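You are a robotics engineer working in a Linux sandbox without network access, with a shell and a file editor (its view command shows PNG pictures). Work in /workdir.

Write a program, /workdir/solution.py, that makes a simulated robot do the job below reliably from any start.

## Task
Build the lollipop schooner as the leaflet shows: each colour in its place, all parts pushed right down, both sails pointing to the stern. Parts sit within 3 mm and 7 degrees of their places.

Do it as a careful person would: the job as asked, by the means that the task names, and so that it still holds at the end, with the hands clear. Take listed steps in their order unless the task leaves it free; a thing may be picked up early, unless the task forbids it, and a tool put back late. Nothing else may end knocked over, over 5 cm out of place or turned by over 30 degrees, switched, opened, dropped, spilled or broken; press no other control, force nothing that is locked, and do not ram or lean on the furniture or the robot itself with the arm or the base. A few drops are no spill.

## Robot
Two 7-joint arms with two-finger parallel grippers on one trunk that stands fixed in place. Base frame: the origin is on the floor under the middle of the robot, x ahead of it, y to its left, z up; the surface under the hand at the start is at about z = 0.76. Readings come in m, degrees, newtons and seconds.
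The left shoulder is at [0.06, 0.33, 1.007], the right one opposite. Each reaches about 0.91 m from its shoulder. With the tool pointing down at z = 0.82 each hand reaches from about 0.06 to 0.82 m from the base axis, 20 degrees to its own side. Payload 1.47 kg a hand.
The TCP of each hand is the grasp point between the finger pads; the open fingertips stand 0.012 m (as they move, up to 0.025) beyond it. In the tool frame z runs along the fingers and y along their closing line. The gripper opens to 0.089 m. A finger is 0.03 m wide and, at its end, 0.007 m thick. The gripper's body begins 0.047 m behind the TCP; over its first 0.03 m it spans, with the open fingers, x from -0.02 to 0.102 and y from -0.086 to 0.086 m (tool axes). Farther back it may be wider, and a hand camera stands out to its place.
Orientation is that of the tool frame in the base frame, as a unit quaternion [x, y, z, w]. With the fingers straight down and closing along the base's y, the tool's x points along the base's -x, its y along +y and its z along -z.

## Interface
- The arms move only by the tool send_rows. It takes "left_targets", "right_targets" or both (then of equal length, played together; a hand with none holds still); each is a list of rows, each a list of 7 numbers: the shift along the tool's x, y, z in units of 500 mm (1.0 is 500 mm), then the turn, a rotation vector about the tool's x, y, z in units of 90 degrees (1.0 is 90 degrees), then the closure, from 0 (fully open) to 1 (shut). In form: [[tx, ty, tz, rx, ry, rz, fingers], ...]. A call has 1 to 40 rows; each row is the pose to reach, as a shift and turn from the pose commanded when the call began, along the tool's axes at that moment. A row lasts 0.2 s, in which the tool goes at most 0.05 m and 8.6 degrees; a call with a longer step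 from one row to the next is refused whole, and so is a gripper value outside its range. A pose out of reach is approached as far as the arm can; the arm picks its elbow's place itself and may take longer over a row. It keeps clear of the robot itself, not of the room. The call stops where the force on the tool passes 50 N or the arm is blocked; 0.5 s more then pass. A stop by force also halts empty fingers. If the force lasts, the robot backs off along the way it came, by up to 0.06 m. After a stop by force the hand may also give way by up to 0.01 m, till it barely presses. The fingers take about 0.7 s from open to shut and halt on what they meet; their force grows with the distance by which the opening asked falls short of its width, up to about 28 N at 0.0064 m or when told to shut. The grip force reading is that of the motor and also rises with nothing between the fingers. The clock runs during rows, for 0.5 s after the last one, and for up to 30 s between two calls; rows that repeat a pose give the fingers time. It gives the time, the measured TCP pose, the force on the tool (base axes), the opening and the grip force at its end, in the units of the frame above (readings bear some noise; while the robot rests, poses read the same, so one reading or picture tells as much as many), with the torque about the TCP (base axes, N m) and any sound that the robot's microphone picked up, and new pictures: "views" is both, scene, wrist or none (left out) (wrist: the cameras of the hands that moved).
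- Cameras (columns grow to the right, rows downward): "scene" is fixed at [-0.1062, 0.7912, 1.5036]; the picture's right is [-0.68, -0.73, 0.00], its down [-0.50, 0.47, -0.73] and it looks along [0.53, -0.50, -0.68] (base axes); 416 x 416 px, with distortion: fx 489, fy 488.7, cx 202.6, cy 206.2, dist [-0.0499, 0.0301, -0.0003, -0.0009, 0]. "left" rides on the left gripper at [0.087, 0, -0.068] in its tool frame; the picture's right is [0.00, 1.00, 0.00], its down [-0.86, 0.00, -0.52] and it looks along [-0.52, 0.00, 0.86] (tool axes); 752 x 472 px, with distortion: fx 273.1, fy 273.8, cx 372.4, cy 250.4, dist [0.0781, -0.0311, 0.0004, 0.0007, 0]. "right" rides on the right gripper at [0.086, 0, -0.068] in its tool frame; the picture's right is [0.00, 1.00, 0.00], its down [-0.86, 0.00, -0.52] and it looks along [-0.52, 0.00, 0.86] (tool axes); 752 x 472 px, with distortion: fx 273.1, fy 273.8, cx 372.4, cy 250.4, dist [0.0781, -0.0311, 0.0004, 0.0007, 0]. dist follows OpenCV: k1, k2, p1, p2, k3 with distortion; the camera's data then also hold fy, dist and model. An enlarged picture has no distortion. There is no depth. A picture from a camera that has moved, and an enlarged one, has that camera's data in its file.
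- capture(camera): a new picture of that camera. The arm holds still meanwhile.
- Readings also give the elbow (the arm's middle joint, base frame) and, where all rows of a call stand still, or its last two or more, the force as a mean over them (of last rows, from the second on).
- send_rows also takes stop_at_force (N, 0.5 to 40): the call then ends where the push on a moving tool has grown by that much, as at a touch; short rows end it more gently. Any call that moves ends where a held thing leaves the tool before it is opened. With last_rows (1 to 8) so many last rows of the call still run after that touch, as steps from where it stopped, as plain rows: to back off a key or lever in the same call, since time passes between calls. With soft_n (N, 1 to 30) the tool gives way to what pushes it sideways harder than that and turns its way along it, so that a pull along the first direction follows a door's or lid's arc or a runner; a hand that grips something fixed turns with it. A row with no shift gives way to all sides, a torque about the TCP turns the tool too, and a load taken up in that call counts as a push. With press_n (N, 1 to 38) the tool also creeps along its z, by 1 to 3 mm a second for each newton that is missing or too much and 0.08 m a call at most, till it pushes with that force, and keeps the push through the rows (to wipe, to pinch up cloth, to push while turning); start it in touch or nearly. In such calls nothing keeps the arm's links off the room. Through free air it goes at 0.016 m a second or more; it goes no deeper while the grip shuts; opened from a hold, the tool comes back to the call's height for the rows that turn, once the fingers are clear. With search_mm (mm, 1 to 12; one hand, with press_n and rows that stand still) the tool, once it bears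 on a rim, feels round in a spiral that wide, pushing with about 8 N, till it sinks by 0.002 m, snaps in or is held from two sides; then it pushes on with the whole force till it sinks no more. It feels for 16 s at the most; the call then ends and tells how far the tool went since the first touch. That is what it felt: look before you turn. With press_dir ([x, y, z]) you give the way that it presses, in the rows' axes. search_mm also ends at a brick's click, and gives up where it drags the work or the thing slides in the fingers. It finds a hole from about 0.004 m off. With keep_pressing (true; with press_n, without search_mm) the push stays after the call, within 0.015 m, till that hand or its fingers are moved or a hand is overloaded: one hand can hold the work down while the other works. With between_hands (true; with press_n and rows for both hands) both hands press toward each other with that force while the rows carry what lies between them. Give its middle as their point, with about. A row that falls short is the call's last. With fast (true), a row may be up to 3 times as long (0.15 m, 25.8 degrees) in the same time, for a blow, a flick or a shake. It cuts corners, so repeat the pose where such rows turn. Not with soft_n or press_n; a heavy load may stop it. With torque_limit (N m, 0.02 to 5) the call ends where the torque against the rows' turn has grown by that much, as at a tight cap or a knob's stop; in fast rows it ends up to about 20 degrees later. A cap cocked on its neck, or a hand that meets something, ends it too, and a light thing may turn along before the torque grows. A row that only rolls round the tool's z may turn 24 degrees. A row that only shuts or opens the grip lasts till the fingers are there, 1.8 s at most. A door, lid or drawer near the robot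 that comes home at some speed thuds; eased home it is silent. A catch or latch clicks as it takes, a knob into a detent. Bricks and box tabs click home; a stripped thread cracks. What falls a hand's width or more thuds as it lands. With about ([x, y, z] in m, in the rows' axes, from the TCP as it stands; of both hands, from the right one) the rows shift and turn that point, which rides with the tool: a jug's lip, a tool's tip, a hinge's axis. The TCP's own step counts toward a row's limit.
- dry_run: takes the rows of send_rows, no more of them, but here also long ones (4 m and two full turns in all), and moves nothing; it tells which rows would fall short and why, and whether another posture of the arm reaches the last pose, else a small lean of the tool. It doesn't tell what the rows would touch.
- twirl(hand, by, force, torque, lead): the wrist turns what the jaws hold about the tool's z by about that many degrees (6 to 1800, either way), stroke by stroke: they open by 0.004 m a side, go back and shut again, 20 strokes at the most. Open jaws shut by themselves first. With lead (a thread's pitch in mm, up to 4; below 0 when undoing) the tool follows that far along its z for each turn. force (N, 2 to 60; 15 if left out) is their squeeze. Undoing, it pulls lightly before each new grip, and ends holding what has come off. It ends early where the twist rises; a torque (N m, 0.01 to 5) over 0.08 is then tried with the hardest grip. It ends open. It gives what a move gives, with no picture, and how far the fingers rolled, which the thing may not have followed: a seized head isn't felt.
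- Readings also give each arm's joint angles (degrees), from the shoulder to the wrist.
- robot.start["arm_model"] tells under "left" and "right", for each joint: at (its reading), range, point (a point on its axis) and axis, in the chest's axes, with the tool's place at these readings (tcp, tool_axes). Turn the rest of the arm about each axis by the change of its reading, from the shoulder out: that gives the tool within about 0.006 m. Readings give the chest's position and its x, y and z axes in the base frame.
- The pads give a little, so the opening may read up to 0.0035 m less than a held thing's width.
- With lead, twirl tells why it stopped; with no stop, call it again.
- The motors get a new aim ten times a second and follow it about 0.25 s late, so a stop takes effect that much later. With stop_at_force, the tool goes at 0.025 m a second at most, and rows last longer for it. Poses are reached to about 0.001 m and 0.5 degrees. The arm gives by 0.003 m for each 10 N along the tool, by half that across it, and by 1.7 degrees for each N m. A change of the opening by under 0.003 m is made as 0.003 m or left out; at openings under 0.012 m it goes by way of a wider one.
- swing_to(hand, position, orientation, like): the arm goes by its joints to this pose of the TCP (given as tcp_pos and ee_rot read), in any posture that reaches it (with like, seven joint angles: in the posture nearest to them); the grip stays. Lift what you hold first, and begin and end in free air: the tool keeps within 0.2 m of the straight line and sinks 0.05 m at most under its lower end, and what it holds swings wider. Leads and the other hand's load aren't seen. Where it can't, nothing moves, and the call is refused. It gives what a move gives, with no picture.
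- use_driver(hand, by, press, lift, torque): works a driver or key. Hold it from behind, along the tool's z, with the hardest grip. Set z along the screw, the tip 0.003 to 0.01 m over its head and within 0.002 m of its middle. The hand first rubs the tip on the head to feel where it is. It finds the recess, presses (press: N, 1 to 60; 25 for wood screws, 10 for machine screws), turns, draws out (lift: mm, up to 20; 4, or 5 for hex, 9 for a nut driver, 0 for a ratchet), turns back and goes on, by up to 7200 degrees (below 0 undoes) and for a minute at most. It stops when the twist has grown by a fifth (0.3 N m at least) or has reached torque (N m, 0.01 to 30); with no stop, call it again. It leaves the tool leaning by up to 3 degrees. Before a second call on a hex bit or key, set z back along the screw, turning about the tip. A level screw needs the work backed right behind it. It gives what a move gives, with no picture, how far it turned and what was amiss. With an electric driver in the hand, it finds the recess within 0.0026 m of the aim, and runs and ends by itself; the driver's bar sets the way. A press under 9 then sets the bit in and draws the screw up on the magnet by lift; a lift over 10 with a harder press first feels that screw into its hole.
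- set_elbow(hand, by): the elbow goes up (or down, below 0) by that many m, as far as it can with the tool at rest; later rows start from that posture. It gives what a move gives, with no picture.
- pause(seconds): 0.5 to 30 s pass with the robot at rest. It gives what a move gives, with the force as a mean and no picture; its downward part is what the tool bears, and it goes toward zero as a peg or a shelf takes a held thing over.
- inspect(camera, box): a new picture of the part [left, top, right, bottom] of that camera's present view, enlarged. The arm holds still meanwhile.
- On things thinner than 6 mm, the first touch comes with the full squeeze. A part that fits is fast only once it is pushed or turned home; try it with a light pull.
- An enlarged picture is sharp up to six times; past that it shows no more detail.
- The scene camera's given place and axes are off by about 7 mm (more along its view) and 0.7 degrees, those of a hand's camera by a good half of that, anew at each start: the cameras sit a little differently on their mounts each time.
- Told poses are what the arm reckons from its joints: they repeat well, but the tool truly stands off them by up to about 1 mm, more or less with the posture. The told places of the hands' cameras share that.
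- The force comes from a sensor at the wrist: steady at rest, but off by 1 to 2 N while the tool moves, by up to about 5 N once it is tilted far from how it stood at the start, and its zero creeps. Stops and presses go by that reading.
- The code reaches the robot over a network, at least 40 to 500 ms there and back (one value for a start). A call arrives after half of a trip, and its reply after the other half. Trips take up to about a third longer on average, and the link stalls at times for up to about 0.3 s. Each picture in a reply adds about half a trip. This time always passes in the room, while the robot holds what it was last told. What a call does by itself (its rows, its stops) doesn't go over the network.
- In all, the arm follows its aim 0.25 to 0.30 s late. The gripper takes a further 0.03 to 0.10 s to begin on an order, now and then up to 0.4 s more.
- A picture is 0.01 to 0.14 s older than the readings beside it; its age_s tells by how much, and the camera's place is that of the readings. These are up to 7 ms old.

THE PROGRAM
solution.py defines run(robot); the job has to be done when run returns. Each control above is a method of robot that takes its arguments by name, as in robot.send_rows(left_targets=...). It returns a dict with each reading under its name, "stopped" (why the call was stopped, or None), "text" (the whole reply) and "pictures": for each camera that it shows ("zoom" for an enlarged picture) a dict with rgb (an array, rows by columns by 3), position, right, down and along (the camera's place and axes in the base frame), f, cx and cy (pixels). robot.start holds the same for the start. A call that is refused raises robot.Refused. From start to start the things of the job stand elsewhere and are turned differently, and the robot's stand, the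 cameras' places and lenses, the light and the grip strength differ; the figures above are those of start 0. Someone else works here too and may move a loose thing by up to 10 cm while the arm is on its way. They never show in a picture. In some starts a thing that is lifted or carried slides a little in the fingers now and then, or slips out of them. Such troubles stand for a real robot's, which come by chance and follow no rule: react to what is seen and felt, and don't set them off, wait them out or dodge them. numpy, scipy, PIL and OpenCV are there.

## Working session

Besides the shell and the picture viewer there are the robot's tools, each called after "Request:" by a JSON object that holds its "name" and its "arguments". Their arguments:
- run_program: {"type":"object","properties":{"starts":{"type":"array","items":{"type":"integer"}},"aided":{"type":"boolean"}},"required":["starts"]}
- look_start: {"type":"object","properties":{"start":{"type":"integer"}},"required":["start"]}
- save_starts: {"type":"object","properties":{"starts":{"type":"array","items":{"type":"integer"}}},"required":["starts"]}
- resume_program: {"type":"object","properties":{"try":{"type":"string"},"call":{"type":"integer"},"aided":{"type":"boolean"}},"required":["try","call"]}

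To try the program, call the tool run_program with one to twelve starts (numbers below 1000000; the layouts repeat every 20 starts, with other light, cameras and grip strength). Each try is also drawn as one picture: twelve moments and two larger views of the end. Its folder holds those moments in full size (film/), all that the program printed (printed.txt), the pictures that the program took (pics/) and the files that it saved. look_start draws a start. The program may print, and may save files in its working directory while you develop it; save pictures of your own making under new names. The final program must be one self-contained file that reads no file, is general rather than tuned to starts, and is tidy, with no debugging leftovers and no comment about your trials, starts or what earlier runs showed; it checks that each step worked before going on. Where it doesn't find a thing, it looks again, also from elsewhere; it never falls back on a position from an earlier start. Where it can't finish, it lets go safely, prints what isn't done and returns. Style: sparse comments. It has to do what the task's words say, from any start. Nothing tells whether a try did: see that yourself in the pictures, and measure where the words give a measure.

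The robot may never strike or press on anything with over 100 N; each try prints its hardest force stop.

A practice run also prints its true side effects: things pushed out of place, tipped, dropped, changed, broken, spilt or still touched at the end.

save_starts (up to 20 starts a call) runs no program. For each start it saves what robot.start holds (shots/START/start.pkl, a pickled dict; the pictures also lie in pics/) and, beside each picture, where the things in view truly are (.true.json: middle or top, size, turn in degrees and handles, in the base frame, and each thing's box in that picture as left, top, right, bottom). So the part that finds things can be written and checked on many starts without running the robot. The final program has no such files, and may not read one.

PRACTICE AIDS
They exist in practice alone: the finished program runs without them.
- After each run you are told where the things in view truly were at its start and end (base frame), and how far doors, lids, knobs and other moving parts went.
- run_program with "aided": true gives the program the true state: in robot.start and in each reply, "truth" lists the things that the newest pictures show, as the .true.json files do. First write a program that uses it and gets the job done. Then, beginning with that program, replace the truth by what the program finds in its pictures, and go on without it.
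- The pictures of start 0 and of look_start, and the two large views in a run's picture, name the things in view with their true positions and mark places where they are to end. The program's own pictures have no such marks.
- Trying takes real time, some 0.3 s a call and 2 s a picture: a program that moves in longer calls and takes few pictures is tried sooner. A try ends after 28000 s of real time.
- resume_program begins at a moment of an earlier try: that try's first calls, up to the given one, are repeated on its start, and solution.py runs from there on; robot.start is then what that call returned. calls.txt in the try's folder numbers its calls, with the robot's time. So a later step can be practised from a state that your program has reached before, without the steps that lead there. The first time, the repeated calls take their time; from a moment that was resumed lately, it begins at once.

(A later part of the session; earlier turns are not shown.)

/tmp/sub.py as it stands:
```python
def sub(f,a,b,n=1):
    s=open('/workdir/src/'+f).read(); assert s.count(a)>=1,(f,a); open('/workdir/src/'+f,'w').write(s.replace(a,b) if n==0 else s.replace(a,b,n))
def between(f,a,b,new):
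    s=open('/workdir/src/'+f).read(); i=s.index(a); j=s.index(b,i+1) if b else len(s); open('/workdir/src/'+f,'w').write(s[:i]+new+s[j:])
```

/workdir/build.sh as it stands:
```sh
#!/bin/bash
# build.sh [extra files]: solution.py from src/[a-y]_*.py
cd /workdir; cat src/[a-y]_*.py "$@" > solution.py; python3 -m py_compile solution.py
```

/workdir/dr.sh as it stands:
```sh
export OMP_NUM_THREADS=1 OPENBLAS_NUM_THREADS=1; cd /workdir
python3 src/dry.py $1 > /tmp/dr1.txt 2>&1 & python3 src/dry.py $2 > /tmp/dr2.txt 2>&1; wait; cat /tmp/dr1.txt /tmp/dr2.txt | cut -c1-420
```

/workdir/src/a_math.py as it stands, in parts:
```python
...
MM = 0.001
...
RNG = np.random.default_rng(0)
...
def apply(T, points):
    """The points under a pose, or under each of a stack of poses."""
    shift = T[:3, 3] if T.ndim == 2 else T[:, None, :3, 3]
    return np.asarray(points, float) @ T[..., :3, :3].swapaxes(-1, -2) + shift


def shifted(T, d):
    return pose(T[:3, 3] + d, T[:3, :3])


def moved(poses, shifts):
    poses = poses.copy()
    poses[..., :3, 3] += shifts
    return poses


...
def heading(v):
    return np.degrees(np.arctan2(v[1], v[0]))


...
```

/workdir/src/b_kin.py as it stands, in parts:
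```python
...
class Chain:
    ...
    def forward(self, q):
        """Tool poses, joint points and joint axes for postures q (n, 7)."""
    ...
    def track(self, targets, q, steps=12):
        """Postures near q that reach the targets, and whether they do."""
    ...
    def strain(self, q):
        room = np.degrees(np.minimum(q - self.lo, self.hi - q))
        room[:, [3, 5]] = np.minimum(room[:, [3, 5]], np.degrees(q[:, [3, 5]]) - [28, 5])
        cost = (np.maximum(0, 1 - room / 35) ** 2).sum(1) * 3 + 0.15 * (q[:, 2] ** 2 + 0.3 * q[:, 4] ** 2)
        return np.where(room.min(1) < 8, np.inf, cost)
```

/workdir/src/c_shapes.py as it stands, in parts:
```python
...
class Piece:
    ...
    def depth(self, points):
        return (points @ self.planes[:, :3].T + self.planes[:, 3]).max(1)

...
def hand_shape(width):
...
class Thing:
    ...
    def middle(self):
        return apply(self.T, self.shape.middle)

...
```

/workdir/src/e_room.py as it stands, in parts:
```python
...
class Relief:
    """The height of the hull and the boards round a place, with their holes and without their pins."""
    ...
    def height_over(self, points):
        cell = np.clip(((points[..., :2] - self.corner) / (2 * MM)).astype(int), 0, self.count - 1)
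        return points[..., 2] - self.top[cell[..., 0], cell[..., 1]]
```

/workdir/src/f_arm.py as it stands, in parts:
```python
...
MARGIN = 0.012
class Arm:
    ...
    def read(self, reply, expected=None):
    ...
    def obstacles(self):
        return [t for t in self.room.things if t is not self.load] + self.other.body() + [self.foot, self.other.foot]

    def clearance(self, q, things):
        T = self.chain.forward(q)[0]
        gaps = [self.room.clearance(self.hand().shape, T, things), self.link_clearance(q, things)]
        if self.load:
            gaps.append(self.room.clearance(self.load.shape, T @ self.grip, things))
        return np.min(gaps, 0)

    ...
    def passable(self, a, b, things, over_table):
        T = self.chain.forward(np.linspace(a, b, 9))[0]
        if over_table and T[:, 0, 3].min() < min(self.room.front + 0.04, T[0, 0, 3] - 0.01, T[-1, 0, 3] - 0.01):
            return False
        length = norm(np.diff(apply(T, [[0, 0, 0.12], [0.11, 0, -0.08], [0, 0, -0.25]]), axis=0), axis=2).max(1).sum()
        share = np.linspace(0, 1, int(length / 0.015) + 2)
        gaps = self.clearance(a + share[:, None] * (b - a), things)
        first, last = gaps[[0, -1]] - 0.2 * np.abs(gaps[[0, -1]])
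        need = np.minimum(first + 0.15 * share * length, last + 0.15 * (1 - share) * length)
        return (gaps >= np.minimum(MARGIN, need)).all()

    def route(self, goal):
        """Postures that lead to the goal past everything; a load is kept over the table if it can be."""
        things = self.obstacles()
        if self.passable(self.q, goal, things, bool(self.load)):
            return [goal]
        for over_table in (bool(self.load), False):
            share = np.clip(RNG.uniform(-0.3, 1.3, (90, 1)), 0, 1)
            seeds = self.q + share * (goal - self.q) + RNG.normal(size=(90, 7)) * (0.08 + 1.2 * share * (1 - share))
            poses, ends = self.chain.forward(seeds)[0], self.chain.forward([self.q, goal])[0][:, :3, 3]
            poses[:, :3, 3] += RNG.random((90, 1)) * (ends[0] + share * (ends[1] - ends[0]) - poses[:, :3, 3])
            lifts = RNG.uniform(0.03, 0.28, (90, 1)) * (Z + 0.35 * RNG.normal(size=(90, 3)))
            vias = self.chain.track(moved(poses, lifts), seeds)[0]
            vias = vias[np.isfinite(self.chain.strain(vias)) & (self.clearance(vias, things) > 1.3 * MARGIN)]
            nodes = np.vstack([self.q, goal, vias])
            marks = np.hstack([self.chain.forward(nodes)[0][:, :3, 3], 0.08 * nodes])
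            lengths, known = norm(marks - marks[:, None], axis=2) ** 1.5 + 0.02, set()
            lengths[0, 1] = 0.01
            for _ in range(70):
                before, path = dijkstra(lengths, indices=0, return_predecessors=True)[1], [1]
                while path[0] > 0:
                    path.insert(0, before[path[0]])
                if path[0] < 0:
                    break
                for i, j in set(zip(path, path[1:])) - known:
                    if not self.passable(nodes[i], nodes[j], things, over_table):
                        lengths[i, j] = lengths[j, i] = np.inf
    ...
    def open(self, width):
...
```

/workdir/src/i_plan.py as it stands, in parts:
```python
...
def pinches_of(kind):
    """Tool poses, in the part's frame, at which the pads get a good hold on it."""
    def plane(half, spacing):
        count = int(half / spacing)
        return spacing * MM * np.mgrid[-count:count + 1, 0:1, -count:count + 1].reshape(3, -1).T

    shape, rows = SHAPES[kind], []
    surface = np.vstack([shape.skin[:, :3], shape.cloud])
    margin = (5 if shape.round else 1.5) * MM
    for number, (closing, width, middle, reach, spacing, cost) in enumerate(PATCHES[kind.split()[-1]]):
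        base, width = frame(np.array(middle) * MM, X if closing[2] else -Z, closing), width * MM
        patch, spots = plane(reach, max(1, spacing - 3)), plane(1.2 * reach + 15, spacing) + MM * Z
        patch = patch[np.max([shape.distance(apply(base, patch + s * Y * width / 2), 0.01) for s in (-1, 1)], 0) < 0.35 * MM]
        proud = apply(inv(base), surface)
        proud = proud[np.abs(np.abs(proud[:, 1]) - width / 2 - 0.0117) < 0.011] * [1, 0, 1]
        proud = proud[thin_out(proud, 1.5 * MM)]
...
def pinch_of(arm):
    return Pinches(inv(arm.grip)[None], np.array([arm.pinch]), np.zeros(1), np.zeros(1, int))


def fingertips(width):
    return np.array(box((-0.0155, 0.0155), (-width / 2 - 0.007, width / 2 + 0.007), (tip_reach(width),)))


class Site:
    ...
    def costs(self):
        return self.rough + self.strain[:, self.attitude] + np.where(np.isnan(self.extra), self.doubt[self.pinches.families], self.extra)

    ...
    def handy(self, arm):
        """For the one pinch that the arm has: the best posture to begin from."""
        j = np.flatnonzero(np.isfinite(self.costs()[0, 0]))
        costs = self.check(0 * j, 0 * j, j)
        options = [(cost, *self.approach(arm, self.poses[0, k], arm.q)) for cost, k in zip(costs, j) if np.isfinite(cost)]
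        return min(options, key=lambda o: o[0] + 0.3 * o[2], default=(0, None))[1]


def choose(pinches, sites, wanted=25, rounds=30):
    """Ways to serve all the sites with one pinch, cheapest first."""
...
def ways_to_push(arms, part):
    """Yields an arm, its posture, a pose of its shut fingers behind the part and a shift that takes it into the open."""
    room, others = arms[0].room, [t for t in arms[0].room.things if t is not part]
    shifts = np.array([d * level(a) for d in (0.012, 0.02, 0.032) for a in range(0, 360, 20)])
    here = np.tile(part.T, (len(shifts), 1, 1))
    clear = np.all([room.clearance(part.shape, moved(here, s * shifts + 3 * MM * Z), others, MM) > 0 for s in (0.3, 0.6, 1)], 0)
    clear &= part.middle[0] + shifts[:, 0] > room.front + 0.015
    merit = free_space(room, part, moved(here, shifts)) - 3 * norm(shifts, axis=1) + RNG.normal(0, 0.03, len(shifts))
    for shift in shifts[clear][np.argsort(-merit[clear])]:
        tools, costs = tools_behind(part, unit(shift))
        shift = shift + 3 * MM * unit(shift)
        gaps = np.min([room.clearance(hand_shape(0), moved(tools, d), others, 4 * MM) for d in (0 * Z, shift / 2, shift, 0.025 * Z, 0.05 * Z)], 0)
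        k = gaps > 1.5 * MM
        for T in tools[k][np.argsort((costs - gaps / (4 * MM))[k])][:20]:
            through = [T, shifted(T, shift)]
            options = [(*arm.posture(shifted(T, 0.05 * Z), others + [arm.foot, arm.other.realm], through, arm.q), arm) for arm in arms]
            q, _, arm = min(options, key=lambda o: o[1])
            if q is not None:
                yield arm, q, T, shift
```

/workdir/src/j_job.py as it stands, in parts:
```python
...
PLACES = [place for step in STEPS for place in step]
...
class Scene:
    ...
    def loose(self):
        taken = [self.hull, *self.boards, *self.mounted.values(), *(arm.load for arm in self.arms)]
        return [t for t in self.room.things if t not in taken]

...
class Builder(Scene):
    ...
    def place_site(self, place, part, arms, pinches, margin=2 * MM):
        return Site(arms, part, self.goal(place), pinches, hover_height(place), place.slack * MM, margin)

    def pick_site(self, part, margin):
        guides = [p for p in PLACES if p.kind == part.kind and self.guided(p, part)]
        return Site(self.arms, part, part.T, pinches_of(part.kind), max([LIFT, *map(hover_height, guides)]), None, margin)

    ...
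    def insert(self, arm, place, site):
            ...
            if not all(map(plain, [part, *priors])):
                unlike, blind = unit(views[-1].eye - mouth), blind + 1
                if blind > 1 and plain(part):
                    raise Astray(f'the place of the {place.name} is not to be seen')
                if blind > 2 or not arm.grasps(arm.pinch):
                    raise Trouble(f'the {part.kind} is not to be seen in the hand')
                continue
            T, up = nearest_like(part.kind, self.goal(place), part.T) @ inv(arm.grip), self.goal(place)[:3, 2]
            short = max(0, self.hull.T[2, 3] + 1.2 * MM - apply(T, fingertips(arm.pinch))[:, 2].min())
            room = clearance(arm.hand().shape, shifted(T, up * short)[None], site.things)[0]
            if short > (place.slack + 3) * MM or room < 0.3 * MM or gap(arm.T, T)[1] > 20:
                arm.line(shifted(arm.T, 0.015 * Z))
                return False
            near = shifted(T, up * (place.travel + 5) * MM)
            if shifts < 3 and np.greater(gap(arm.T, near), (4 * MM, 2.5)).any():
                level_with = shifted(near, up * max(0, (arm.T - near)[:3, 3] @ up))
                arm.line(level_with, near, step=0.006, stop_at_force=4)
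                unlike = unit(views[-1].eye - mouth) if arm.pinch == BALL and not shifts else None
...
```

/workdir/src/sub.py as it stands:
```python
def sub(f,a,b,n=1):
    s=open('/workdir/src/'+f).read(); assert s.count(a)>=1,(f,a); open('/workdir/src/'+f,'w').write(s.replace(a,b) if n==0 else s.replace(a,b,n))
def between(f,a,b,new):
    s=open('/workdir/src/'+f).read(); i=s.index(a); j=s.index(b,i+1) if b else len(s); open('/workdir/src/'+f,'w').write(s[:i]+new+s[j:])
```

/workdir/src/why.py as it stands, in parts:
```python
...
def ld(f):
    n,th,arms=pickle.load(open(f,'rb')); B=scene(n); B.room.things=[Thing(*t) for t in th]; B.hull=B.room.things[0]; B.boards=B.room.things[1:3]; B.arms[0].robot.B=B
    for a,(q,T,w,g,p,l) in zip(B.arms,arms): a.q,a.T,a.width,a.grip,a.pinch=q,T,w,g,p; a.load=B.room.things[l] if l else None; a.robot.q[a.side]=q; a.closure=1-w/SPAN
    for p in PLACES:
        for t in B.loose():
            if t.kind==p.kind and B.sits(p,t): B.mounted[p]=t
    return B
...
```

```bash
cd /workdir; export OMP_NUM_THREADS=1 OPENBLAS_NUM_THREADS=1; python3 - <<'E'
exec(open('/workdir/src/sub.py').read())
sub('f_arm',"""        first, last = gaps[[0, -1]] - 0.2 * np.abs(gaps[[0, -1]])
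        need = np.minimum(first + 0.15 * share * length, last + 0.15 * (1 - share) * length)
        return (gaps >= np.minimum(MARGIN, need)).all()
""","""        first, last = gaps[[0, -1]] - 0.2 * np.abs(gaps[[0, -1]])
        need = np.minimum(first + 0.15 * share * length, last + 0.15 * (1 - share) * length)
        tight = np.minimum(first + 0.04 * share * length, last + 0.04 * (1 - share) * length)
        return (gaps >= np.minimum(need, np.clip(tight, MARGIN / 2, MARGIN))).all()
""")
sub('f_arm',"""        for over_table in (bool(self.load), False):
            share = np.clip(RNG.uniform(-0.3, 1.3, (90, 1)), 0, 1)
            seeds = self.q + share * (goal - self.q) + RNG.normal(size=(90, 7)) * (0.08 + 1.2 * share * (1 - share))
            poses, ends = self.chain.forward(seeds)[0], self.chain.forward([self.q, goal])[0][:, :3, 3]
            poses[:, :3, 3] += RNG.random((90, 1)) * (ends[0] + share * (ends[1] - ends[0]) - poses[:, :3, 3])
            lifts = RNG.uniform(0.03, 0.28, (90, 1)) * (Z + 0.35 * RNG.normal(size=(90, 3)))
            vias = self.chain.track(moved(poses, lifts), seeds)[0]
            vias = vias[np.isfinite(self.chain.strain(vias)) & (self.clearance(vias, things) > 1.3 * MARGIN)]
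""","""        for over_table in (bool(self.load), False):
            vias = self.waypoints(goal)
            vias = vias[np.isfinite(self.chain.strain(vias)) & (self.clearance(vias, things) > 1.3 * MARGIN)]
""")
sub('f_arm',"""    def route(self, goal):
""","""    def waypoints(self, goal, count=90):
        \"\"\"Postures straight over and behind both ends of a move, and random ones in between.\"\"\"
        ends = self.chain.forward([self.q, goal])[0]
        exits = np.array([shifted(T, d * way) for T in ends for way in (Z, -T[:3, 2]) for d in (0.06, 0.11, 0.17)])
        share = np.clip(RNG.uniform(-0.3, 1.3, (count, 1)), 0, 1)
        seeds = self.q + share * (goal - self.q) + RNG.normal(size=(count, 7)) * (0.08 + 1.2 * share * (1 - share))
        poses = self.chain.forward(seeds)[0]
        shifts = RNG.random((count, 1)) * (ends[0, :3, 3] + share * (ends[1] - ends[0])[:3, 3] - poses[:, :3, 3])
        shifts += RNG.uniform(0.03, 0.28, (count, 1)) * (Z + 0.35 * RNG.normal(size=(count, 3)))
        return self.chain.track(np.vstack([exits, moved(poses, shifts)]), np.vstack([np.repeat([self.q, goal], 6, 0), seeds]))[0]

    def route(self, goal):
""")
sub('j_job',"""            short = max(0, self.hull.T[2, 3] + 1.2 * MM - apply(T, fingertips(arm.pinch))[:, 2].min())
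""","""            short = max(0, 1.2 * MM - Relief(self.room, [self.hull], T[:3, 3], 0.08).height_over(apply(T, fingertips(arm.pinch))).min())
""")
E
./build.sh; python3 src/why.py /tmp/dry37_6.pkl | tail -3
cat > /tmp/t36.py <<'E'
exec(open('/workdir/src/why.py').read().split("for f in sys.argv")[0])
B=ld('/tmp/dry36_12.pkl')
for t in B.room.things: print(t.kind,(t.T[:3,3]*1e3).round(),round(heading(t.T[:,0])),t.T[:3,2].round(2))
p=B.loose()[0]; print(p.kind,p.T, B.room.depth(p.T[None,:3,3]),B.room.front)
site=B.pick_site(p,1.1*MM); print(np.isfinite(site.rough).sum(),np.isfinite(site.costs()).sum(),len(choose(site.pinches,[site])))
E
python3 /tmp/t36.py; ls shots/36/pics
```

```text
  route 0 2.8
  route 0 2.9
  route 0 2.9
hull [352.  80. 810.] -99 [0. 0. 1.]
lollipop board [ 400. -290.  769.] -4 [-0. -0.  1.]
rigging board [412. 366. 769.] 0 [0. 0. 1.]
rudder [369. 188. 810.] -99 [0. 0. 1.]
cabin [361. 136. 810.] -99 [0. 0. 1.]
teal lollipop [316.  63. 851.] -144 [0. 0. 1.]
lifebuoy [361. 136. 842.] 171 [0. 0. 1.]
red lollipop [381.  53. 851.] 96 [0. 0. 1.]
teal lollipop [374.   5. 851.] 111 [0. 0. 1.]
red lollipop [309.  16. 851.] -9 [0. 0. 1.]
white sail [352.  80. 856.] -99 [0. 0. 1.]
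red sail [336. -21. 856.] -99 [0. 0. 1.]
mast [352.  80. 810.] 96 [0. 0. 1.]
blue pennant [352.  80. 960.] -99 [0. 0. 1.]
yellow pennant [284. 270. 767.] 91 [-1.  -0.  -0.1]
mast [336. -21. 810.] -129 [0. 0. 1.]
yellow pennant [[-0.   0.1 -1.   0.3]
 [ 1.   0.1 -0.   0.3]
 [ 0.1 -1.  -0.1  0.8]
 [ 0.   0.   0.   1. ]] [-0.3] 0.272
84 100 0
000_left.json
000_left.png
000_left.true.json
000_right.json
000_right.png
000_right.true.json
000_scene.json
000_scene.png
000_scene.true.jsonTraceback (most recent call last):
  File "<stdin>", line 2, in <module>
  File "<string>", line 2, in sub
FileNotFoundError: [Errno 2] No such file or directory: '/workdir/src/f_arm'
```

```bash
cd /workdir; cat src/sub.py; export OMP_NUM_THREADS=1 OPENBLAS_NUM_THREADS=1; python3 - <<'E'
exec(open('/workdir/src/sub.py').read())
sub('f_arm.py',"""        first, last = gaps[[0, -1]] - 0.2 * np.abs(gaps[[0, -1]])
        need = np.minimum(first + 0.15 * share * length, last + 0.15 * (1 - share) * length)
        return (gaps >= np.minimum(MARGIN, need)).all()
""","""        first, last = gaps[[0, -1]] - 0.2 * np.abs(gaps[[0, -1]])
        quick, slow = (np.minimum(first + slope * share * length, last + slope * (1 - share) * length) for slope in (0.15, 0.04))
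        return (gaps >= np.minimum(quick, np.clip(slow, MARGIN / 2, MARGIN))).all()
""")
sub('f_arm.py',"""        for over_table in (bool(self.load), False):
            share = np.clip(RNG.uniform(-0.3, 1.3, (90, 1)), 0, 1)
            seeds = self.q + share * (goal - self.q) + RNG.normal(size=(90, 7)) * (0.08 + 1.2 * share * (1 - share))
            poses, ends = self.chain.forward(seeds)[0], self.chain.forward([self.q, goal])[0][:, :3, 3]
            poses[:, :3, 3] += RNG.random((90, 1)) * (ends[0] + share * (ends[1] - ends[0]) - poses[:, :3, 3])
            lifts = RNG.uniform(0.03, 0.28, (90, 1)) * (Z + 0.35 * RNG.normal(size=(90, 3)))
            vias = self.chain.track(moved(poses, lifts), seeds)[0]
            vias = vias[np.isfinite(self.chain.strain(vias)) & (self.clearance(vias, things) > 1.3 * MARGIN)]
""","""        for over_table in (bool(self.load), False):
            vias = self.waypoints(goal)
            vias = vias[np.isfinite(self.chain.strain(vias)) & (self.clearance(vias, things) > 1.3 * MARGIN)]
""")
sub('f_arm.py',"""    def route(self, goal):
""","""    def waypoints(self, goal, count=90):
        \"\"\"Postures straight over and behind both ends of a move, and random ones in between.\"\"\"
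        ends = self.chain.forward([self.q, goal])[0]
        exits = np.array([shifted(T, d * way) for T in ends for way in (Z, -T[:3, 2]) for d in (0.06, 0.11, 0.17)])
        share = np.clip(RNG.uniform(-0.3, 1.3, (count, 1)), 0, 1)
        seeds = self.q + share * (goal - self.q) + RNG.normal(size=(count, 7)) * (0.08 + 1.2 * share * (1 - share))
        poses = self.chain.forward(seeds)[0]
        shifts = RNG.random((count, 1)) * (ends[0, :3, 3] + share * (ends[1] - ends[0])[:3, 3] - poses[:, :3, 3])
        shifts += RNG.uniform(0.03, 0.28, (count, 1)) * (Z + 0.35 * RNG.normal(size=(count, 3)))
        return self.chain.track(np.vstack([exits, moved(poses, shifts)]), np.vstack([np.repeat([self.q, goal], 6, 0), seeds]))[0]

    def route(self, goal):
""")
sub('j_job.py',"""            short = max(0, self.hull.T[2, 3] + 1.2 * MM - apply(T, fingertips(arm.pinch))[:, 2].min())
""","""            short = max(0, 1.2 * MM - Relief(self.room, [self.hull], T[:3, 3], 0.08).height_over(apply(T, fingertips(arm.pinch))).min())
""")
E
./build.sh; python3 src/why.py /tmp/dry37_6.pkl | tail -3
```

```text
def sub(f,a,b,n=1):
    s=open('/workdir/src/'+f).read(); assert s.count(a)>=1,(f,a); open('/workdir/src/'+f,'w').write(s.replace(a,b) if n==0 else s.replace(a,b,n))
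def between(f,a,b,new):
    s=open('/workdir/src/'+f).read(); i=s.index(a); j=s.index(b,i+1) if b else len(s); open('/workdir/src/'+f,'w').write(s[:i]+new+s[j:])
  route 0 2.9
  route 0 3.0
  route 0 3.0
```

View /workdir/shots/36/pics/000_scene.png

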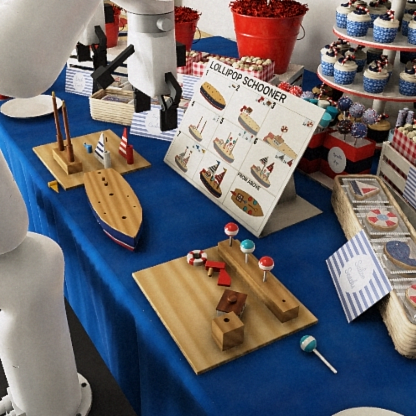

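```bash
cd /workdir; export OMP_NUM_THREADS=1 OPENBLAS_NUM_THREADS=1; cat > /tmp/t37.py <<'E'
exec(open('/workdir/src/why.py').read().split("for f in sys.argv")[0])
B=ld('/tmp/dry37_6.pkl'); a=[a for a in B.arms if a.load][0]; part=a.load; place=[p for p in PLACES if p.kind==part.kind and p not in B.mounted][0]
site=B.place_site(place,part,[a],pinch_of(a),MM); q=site.handy(a); th=a.obstacles()
V=a.waypoints(q); c=a.clearance(V,th); print((c*1e3).round(), np.isfinite(a.chain.strain(V)).sum())
for k in range(6,9):
    print(np.degrees(V[k]).round(),(a.clearance(np.linspace(V[k],q,12),th)*1e3).round(1),a.passable(V[k],q,th,False), a.passable(a.q,V[k],th,False))
    print((a.chain.forward(np.linspace(V[k],q,5))[0][:,:3,3]*1e3).round())
E
python3 /tmp/t37.py; python3 -c "
from PIL import Image
a=Image.open('/workdir/shots/36/pics/000_left.png'); b=Image.open('/workdir/shots/36/pics/000_scene.png').crop((20,130,130,240)).resize((472,472),Image.LANCZOS)
c=Image.new('RGB',(752+472,472)); c.paste(a,(0,0)); c.paste(b,(752,0)); c.save('/workdir/v/a.jpg')"
```

```text
[20. 20. 20. 20. 20. 20. 10. 19. 20.  0. 20. 20.  0. 20. 20. 20. 20. 20. -4. 20. 20.  0. 20. 20. 20. 20. 20. 20.  8. 20. 20. 20. 20. 20. 20.  4. 20. 20.  6. 20. 20. 20. 20. 20. 20.  0. 20. 20. 20.
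 20. 20. 20. 20.  0. 20. 20. 20.  0. 20. 20. 20. 20. 20. 20. 18. 20. 20. 20. 20. 20. 20. 20. 20. 20. 20. 20. 20. 20. 20. 20. 20. 20. 20. 20. 20. 20. 20. 20.  0. 20. 20. 20. 12. 20. 20. 20. 20. 20.
 20. 20. 20. 20.] 101
[  36.   31.  -19.  111.  110.   86. -140.] [9.6 9.4 9.2 9.1 9.  9.  9.  9.  9.1 9.2 9.4 9.6] True False
[[545.  74. 962.]
 [546.  74. 947.]
 [546.  74. 932.]
 [546.  74. 917.]
 [545.  74. 902.]]
[  37.   25.  -20.  111.  108.   84. -135.] [19.  16.3 10.8 10.1  7.8  7.7  7.7  7.8  8.   8.4  8.9  9.6] False False
[[ 545.   74. 1012.]
 [ 547.   75.  985.]
 [ 547.   75.  957.]
 [ 547.   75.  930.]
 [ 545.   74.  902.]]
[  38.   19.  -21.  110.  106.   81. -128.] [20.  20.  20.  20.  15.4  9.2  6.7  5.6  6.1  7.   8.1  9.6] False False
[[ 545.   74. 1072.]
 [ 548.   77. 1029.]
 [ 549.   78.  987.]
 [ 548.   77.  944.]
 [ 545.   74.  902.]]
```

View /workdir/v/a.jpg

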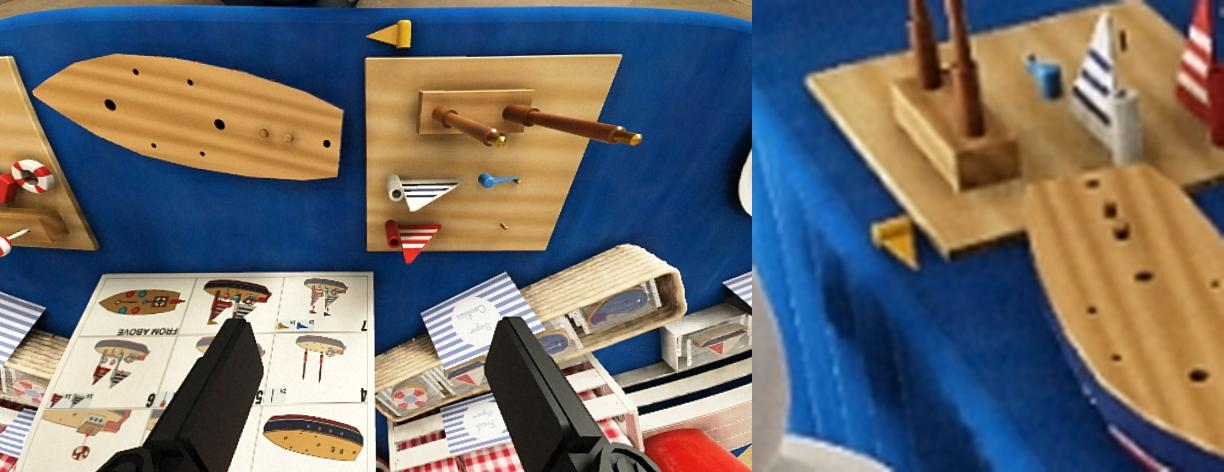

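```bash
cd /workdir; export OMP_NUM_THREADS=1 OPENBLAS_NUM_THREADS=1; python3 - <<'E'
exec(open('/workdir/src/sub.py').read())
between('f_arm.py',"    def waypoints(self","    def route(self",'''    def waypoints(self, goal, things, count=90):
        """Postures straight over and behind both ends of a move, and random ones with room round them."""
        ends = self.chain.forward([self.q, goal])[0]
        exits = np.array([shifted(T, d * way) for T in ends for way in (Z, -T[:3, 2]) for d in (0.04, 0.08, 0.13, 0.19)])
        share = np.clip(RNG.uniform(-0.3, 1.3, (count, 1)), 0, 1)
        seeds = self.q + share * (goal - self.q) + RNG.normal(size=(count, 7)) * (0.08 + 1.2 * share * (1 - share))
        poses = self.chain.forward(seeds)[0]
        shifts = RNG.random((count, 1)) * (ends[0, :3, 3] + share * (ends[1] - ends[0])[:3, 3] - poses[:, :3, 3])
        shifts += RNG.uniform(0.03, 0.28, (count, 1)) * (Z + 0.35 * RNG.normal(size=(count, 3)))
        Q = self.chain.track(np.vstack([exits, moved(poses, shifts)]), np.vstack([np.repeat([self.q, goal], 8, 0), seeds]))[0]
        need = np.where(np.arange(len(Q)) < len(exits), 0.8 * self.clearance([self.q, goal], things).min(), np.inf)
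        return Q[np.isfinite(self.chain.strain(Q)) & (self.clearance(Q, things) > np.clip(need, 2 * MM, 1.3 * MARGIN))]

''')
sub('f_arm.py',"""            vias = self.waypoints(goal)
            vias = vias[np.isfinite(self.chain.strain(vias)) & (self.clearance(vias, things) > 1.3 * MARGIN)]
            nodes = np.vstack([self.q, goal, vias])
""","""            nodes = np.vstack([self.q, goal, self.waypoints(goal, things)])
""")
sub('i_plan.py',"for d in (0.012, 0.02, 0.032) for a in range(0, 360, 20)])","for d in (0.012, 0.02, 0.032, 0.048, 0.068) for a in range(0, 360, 15)])")
sub('i_plan.py',"for s in (0.3, 0.6, 1)], 0)","for s in (0.2, 0.4, 0.6, 0.8, 1)], 0)")
sub('i_plan.py',"clear &= part.middle[0] + shifts[:, 0] > room.front + 0.015","clear &= shifts[:, 0] > min(room.front + 0.015 - part.middle[0], -0.1 * MM)")
sub('i_plan.py',"""        gaps = np.min([room.clearance(hand_shape(0), moved(tools, d), others, 4 * MM) for d in (0 * Z, shift / 2, shift, 0.025 * Z, 0.05 * Z)], 0)
""","""        stages = [*np.linspace(0, shift, 4), 0.025 * Z, 0.05 * Z, shift + 0.025 * Z, shift + 0.05 * Z]
        gaps = np.min([room.clearance(hand_shape(0), moved(tools, d), others, 4 * MM) for d in stages], 0)
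""")
sub('i_plan.py',"""    shape.skin""","""    shape.skin""") if False else None
E
./build.sh; python3 src/why.py /tmp/dry37_6.pkl | tail -3; cat >> /tmp/t36.py <<'E'
t0=time.time()
for k,(arm,q,T,s) in zip(range(3),ways_to_push(B.arms,p)): print(arm.side,s*1e3,T[:3,3]*1e3,T[:3,2],time.time()-t0)
E
python3 /tmp/t36.py | tail -4; grep -n "def front_edge" -A16 src/g_find.py
```

```text
  route 7 0.9
  route 6 1.0
  route 0 2.4
84 100 0
right [ -0. -51.   0.] [273.9 288.7 786.5] [ 0.  0. -1.] 0.8333256244659424
right [ -0. -51.   0.] [273.9 288.7 786.5] [ 0.  0. -1.] 0.8462820053100586
right [ -0. -51.   0.] [273.9 290.9 785. ] [ 0.  0. -1.] 0.8591339588165283
18:def front_edge(views, table):
19-    cloth = np.max([plan_colours(v, table)[..., [CLOTH, BLUE]].sum(2) for v in views], 0) > 0.5
20-    cloth = cv2.morphologyEx(cloth.astype(np.uint8), cv2.MORPH_OPEN, np.ones((3, 3)))
21-    return CORNER[0] + CELL * np.median(cloth.argmax(0)[cloth.any(0)])
22-
23-
24-def match_outline(views, kind, z, front, taken):
25-    """The level pose at which the thing's wooden top best stands out from the cloth, and how well (0 to 1)."""
26-    colours = np.array([plan_colours(v, z) for v in views])
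27-    colours = colours.sum(0) / np.maximum(colours.sum((0, 3)), 0.5)[..., None]
28-    wood, cloth = colours[..., [WOOD, BROWN]].sum(2), colours[..., [CLOTH, BLUE, NAVY]].sum(2)
29-    points = plan_points(z)
30-    wood[points[..., 0] < front - 0.015] = 0
31-    for thing in taken:
32-        wood[thing.distance(plan_points(thing.T[2, 3]), 0.01) < 0.004] = 0
33-    image = np.pad(wood - cloth, 50).astype(np.float32)
34-    corners, best = SHAPES[kind].pieces[0].corners, (-np.inf,)
```

```bash
cd /workdir; sed -i 's/for _ in range(70):\n                before/X/' src/f_arm.py; python3 - <<'E'
exec(open('/workdir/src/sub.py').read())
sub('f_arm.py',"for _ in range(70):","for _ in range(120):")
E
./build.sh; bash dr.sh "36 35" "37 39"
```

```text
36 13 calls 322 sim 527 cpu 183 PASS_ON DRAG PASS_ON gap26@<gen
35 13 calls 283 sim 469 cpu 79 DRAG PASS_ON gap22@reac SET_DOWN
37 13 calls 301 sim 485 cpu 116 PASS_ON gap24@<gen gap23@reac
39 13 calls 289 sim 481 cpu 62 
```

```bash
cd /workdir; cat src/zdev.py; ./build.sh src/zdev.py
```

```text
import pickle, time, traceback, sys, os
np.set_printoptions(precision=1,suppress=True,linewidth=200)
LOGF=open('log.txt','w',buffering=1); DEV=dict(n=0,t=0,depth=0,truth=[],fit=0,t0=time.time(),B=None,cpu=0)
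os.makedirs('ov',exist_ok=True)
def log(*a): print(f"{DEV['n']:4d} {DEV['t']:5.0f} "+'  '*DEV['depth']+' '.join(map(str,a)),file=LOGF)
NAMES={'boat hull':'hull','red rudder':'rudder','white cabin':'cabin','small lifebuoy':'lifebuoy'}
class Spy:
    def __init__(s,r): s.r=r; s.start=r.start; s.Refused=r.Refused
    def __getattr__(s,k):
        def f(**kw):
            DEV['n']+=1
            try: r=getattr(s.r,k)(**kw)
            except s.r.Refused as e: log('REFUSED',k,str(e)[:200]); raise
            DEV['t']=r.get('time',DEV['t'])
            if r.get('truth') and r.get('pictures'): DEV['truth']=r['truth']
            if r.get('stopped') or 'press_n' in kw: log('STOP',k,str(r.get('stopped'))[:150],{a:b for a,b in kw.items() if 'targets' not in a and a not in('like','position','orientation')})
            for l in r.get('text','').split('\n'):
                if any(w in l.lower() for w in ('click','thud','sound','heard','crack')): log('SOUND',l[:150])
            return r
        return f
def terr(t):
    c=[u for u in DEV['truth'] if NAMES.get(u['name'],u['name'])==t.kind]
    if not c: return ''
    u=min(c,key=lambda u:norm(t.middle-u['centre']))
    return f"err{(t.middle-u['centre'])*1e3} tilt {angle(t.T[:3,2],Z):.0f}/{u['tilt']}"
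def overlay(view,things,scene):
    im=np.clip(view.rgb,0,255).astype('uint8')
    for t in things:
        P,n,c,_=outline(t,view,scene,2000)
        if len(P):
            for u in np.round(view.project(apply(t.T,P))[0]).astype(int): im[u[1]-1:u[1]+1,u[0]-1:u[0]+1]=(0,255,0)
    return im
_fit=fit
def fit(priors,views,scene,*a,**k):
    before={t:t.T for t in priors}; _fit(priors,views,scene,*a,**k)
    who=sys._getframe(1).f_code.co_name
    if who=='refit': who=sys._getframe(2).f_code.co_name
    if who=='best': return
    DEV['fit']+=1
    for t in priors:
        d=t.middle-apply(before[t],t.shape.middle)
        log(f"fit{DEV['fit']} {who} {t.kind} sup {t.support:.2f}/{t.lines} moved{d*1e3} {gap(before[t],t.T)[1]:.1f}deg {terr(t)}")
    if who!='look_over':
        sc=list(priors)+[t for t in scene if t not in priors]
        ims=[cv2.resize(overlay(v,list(priors),sc),(752,472)) for v in views[:12]]
        ims+=[0*ims[0]]*(len(ims)%2*(len(ims)>1))
        cv2.imwrite(f"ov/{DEV['fit']:03d}_{who}.jpg",np.vstack([np.hstack(ims[i:i+2]) for i in range(0,len(ims),2)])[...,::-1])
def brief(a):
    if isinstance(a,Thing): return a.kind
    if isinstance(a,Arm): return a.side
    if isinstance(a,Place): return a.name
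    if isinstance(a,Choice): return f"{a.arm.side} cost {a.cost:.1f} w{a.width*1e3:.0f} tilts {[round(angle(T[:3,2],-Z)) for T in a.poses]} at{a.tool[:3,3]*1e3}"
    if isinstance(a,(bool,np.bool_,str)) or a is None: return str(a)
    if isinstance(a,(float,int)): return f'{a:.3g}'
    if isinstance(a,tuple): return ' '.join(map(brief,a))
    if isinstance(a,np.ndarray) and a.shape==(3,): return str(a*1e3)
    return ''
def dump():
    B=DEV['B']; th=[t for t in B.room.things if t.kind in SHAPES]
    pickle.dump(dict(things=[(t.kind,t.T) for t in th],inside=B.room.inside,front=B.room.front,mounted={p.name:th.index(t) for p,t in B.mounted.items()},
        missing=[(t.kind,t.T) for t in B.missing],arms=[dict(q=a.q,T=a.T,width=a.width,closure=a.closure,pinch=a.pinch,grip=a.grip,mount=a.mount,balance=a.balance,load=th.index(a.load) if a.load else None) for a in B.arms]),open(f"state{DEV['n']}.pkl",'wb'))
def restore(B,f):
    S=pickle.load(open(f,'rb')); B.room.things=th=[Thing(*t) for t in S['things']]; B.room.inside,B.room.front=S['inside'],S['front']
    B.hull=th[0]; B.boards=th[1:3]; B.mounted={p:th[S['mounted'][p.name]] for p in PLACES if p.name in S['mounted']}; B.missing=[Thing(*t) for t in S['missing']]
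    for a,d in zip(B.arms,S['arms']): a.__dict__.update(d); a.load=None if d['load'] is None else th[d['load']]
def trace(cls,name):
    f=getattr(cls,name,None)
    if f is None: return
    def g(s,*a,**k):
        if cls is not Arm: DEV['B']=s
        log('>',name,brief(s) if cls is Arm else '',brief(a)); DEV['depth']+=1; c=time.process_time()
        try: r=f(s,*a,**k)
        except Trouble as e:
            if not hasattr(e,'logged'): log('TROUBLE',e); e.logged=1; dump()
            raise
        finally: DEV['depth']-=1
        x=''
        if name=='close_on': x=f"width {a[0].width*1e3:.1f}"
        if name=='lower': x=f"left {(a[0].T-a[2])[:3,3]*1e3} F{a[0].force} w{a[0].width*1e3:.1f}"
        if name=='verify': dump()
        if name=='verify' and a[-1] in s.mounted: e=s.error(a[-1],s.mounted[a[-1]]); x=f"high {e[0]*1e3:.1f} aside {e[1]*1e3:.1f} twist {e[2]:.1f} lean {e[3]:.1f}"
        if x or r is not None or time.process_time()-c>8: log('<',name,brief(r),x,f'cpu {time.process_time()-c:.0f}')
        return r
    setattr(cls,name,g)
for n_ in 'survey look_over find_again locate plan pick close_on pass_on insert lower let_go mount verify see_load recover set_down push free adjust check_all'.split(): trace(Builder,n_)
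trace(Arm,'park')
_to=turn_over
def turn_over(t,*a):
    r=_to(t,*a)
    if r: log('FLIP',t.kind)
    return r
_shut=Arm.shut
def shut(s,w):
    r=_shut(s,w)
    if not r: log('SHUT',s.width,s.squeeze)
    return r
Arm.shut=shut
_bo=Arm.back_out
def back_out(s):
    r=_bo(s); log('BACKOUT' if r else 'noroute',s.side); return r
Arm.back_out=back_out
class Cap(BaseException): pass
_attempt=Builder.attempt
def attempt(s,*a):
    if s.tries['trouble']>=DEV.get('cap',5) or time.time()-DEV['t0']>2600: log('CAP'); dump(); raise Cap()
    def guarded(*b):
        try: return a[0](*b)
        except Trouble: raise
        except Exception: log('CRASH',traceback.format_exc()); dump(); raise
    return _attempt(s,guarded,*a[1:])
Builder.attempt=attempt
def run(robot):
    try:
        B=Builder(Spy(robot))
        if os.path.exists('/workdir/hook.py'): exec(open('/workdir/hook.py').read(),globals(),dict(B=B,robot=robot))
        else: B.build()
    except Cap: print('CAP')
    except BaseException: log(traceback.format_exc()); print(traceback.format_exc()[-600:])
    log('END real',round(time.time()-DEV['t0']),'cpu',round(time.process_time()))
    print('calls',DEV['n'],'time',round(DEV['t']),'real',round(time.time()-DEV['t0']),'cpu',round(time.process_time()))
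```

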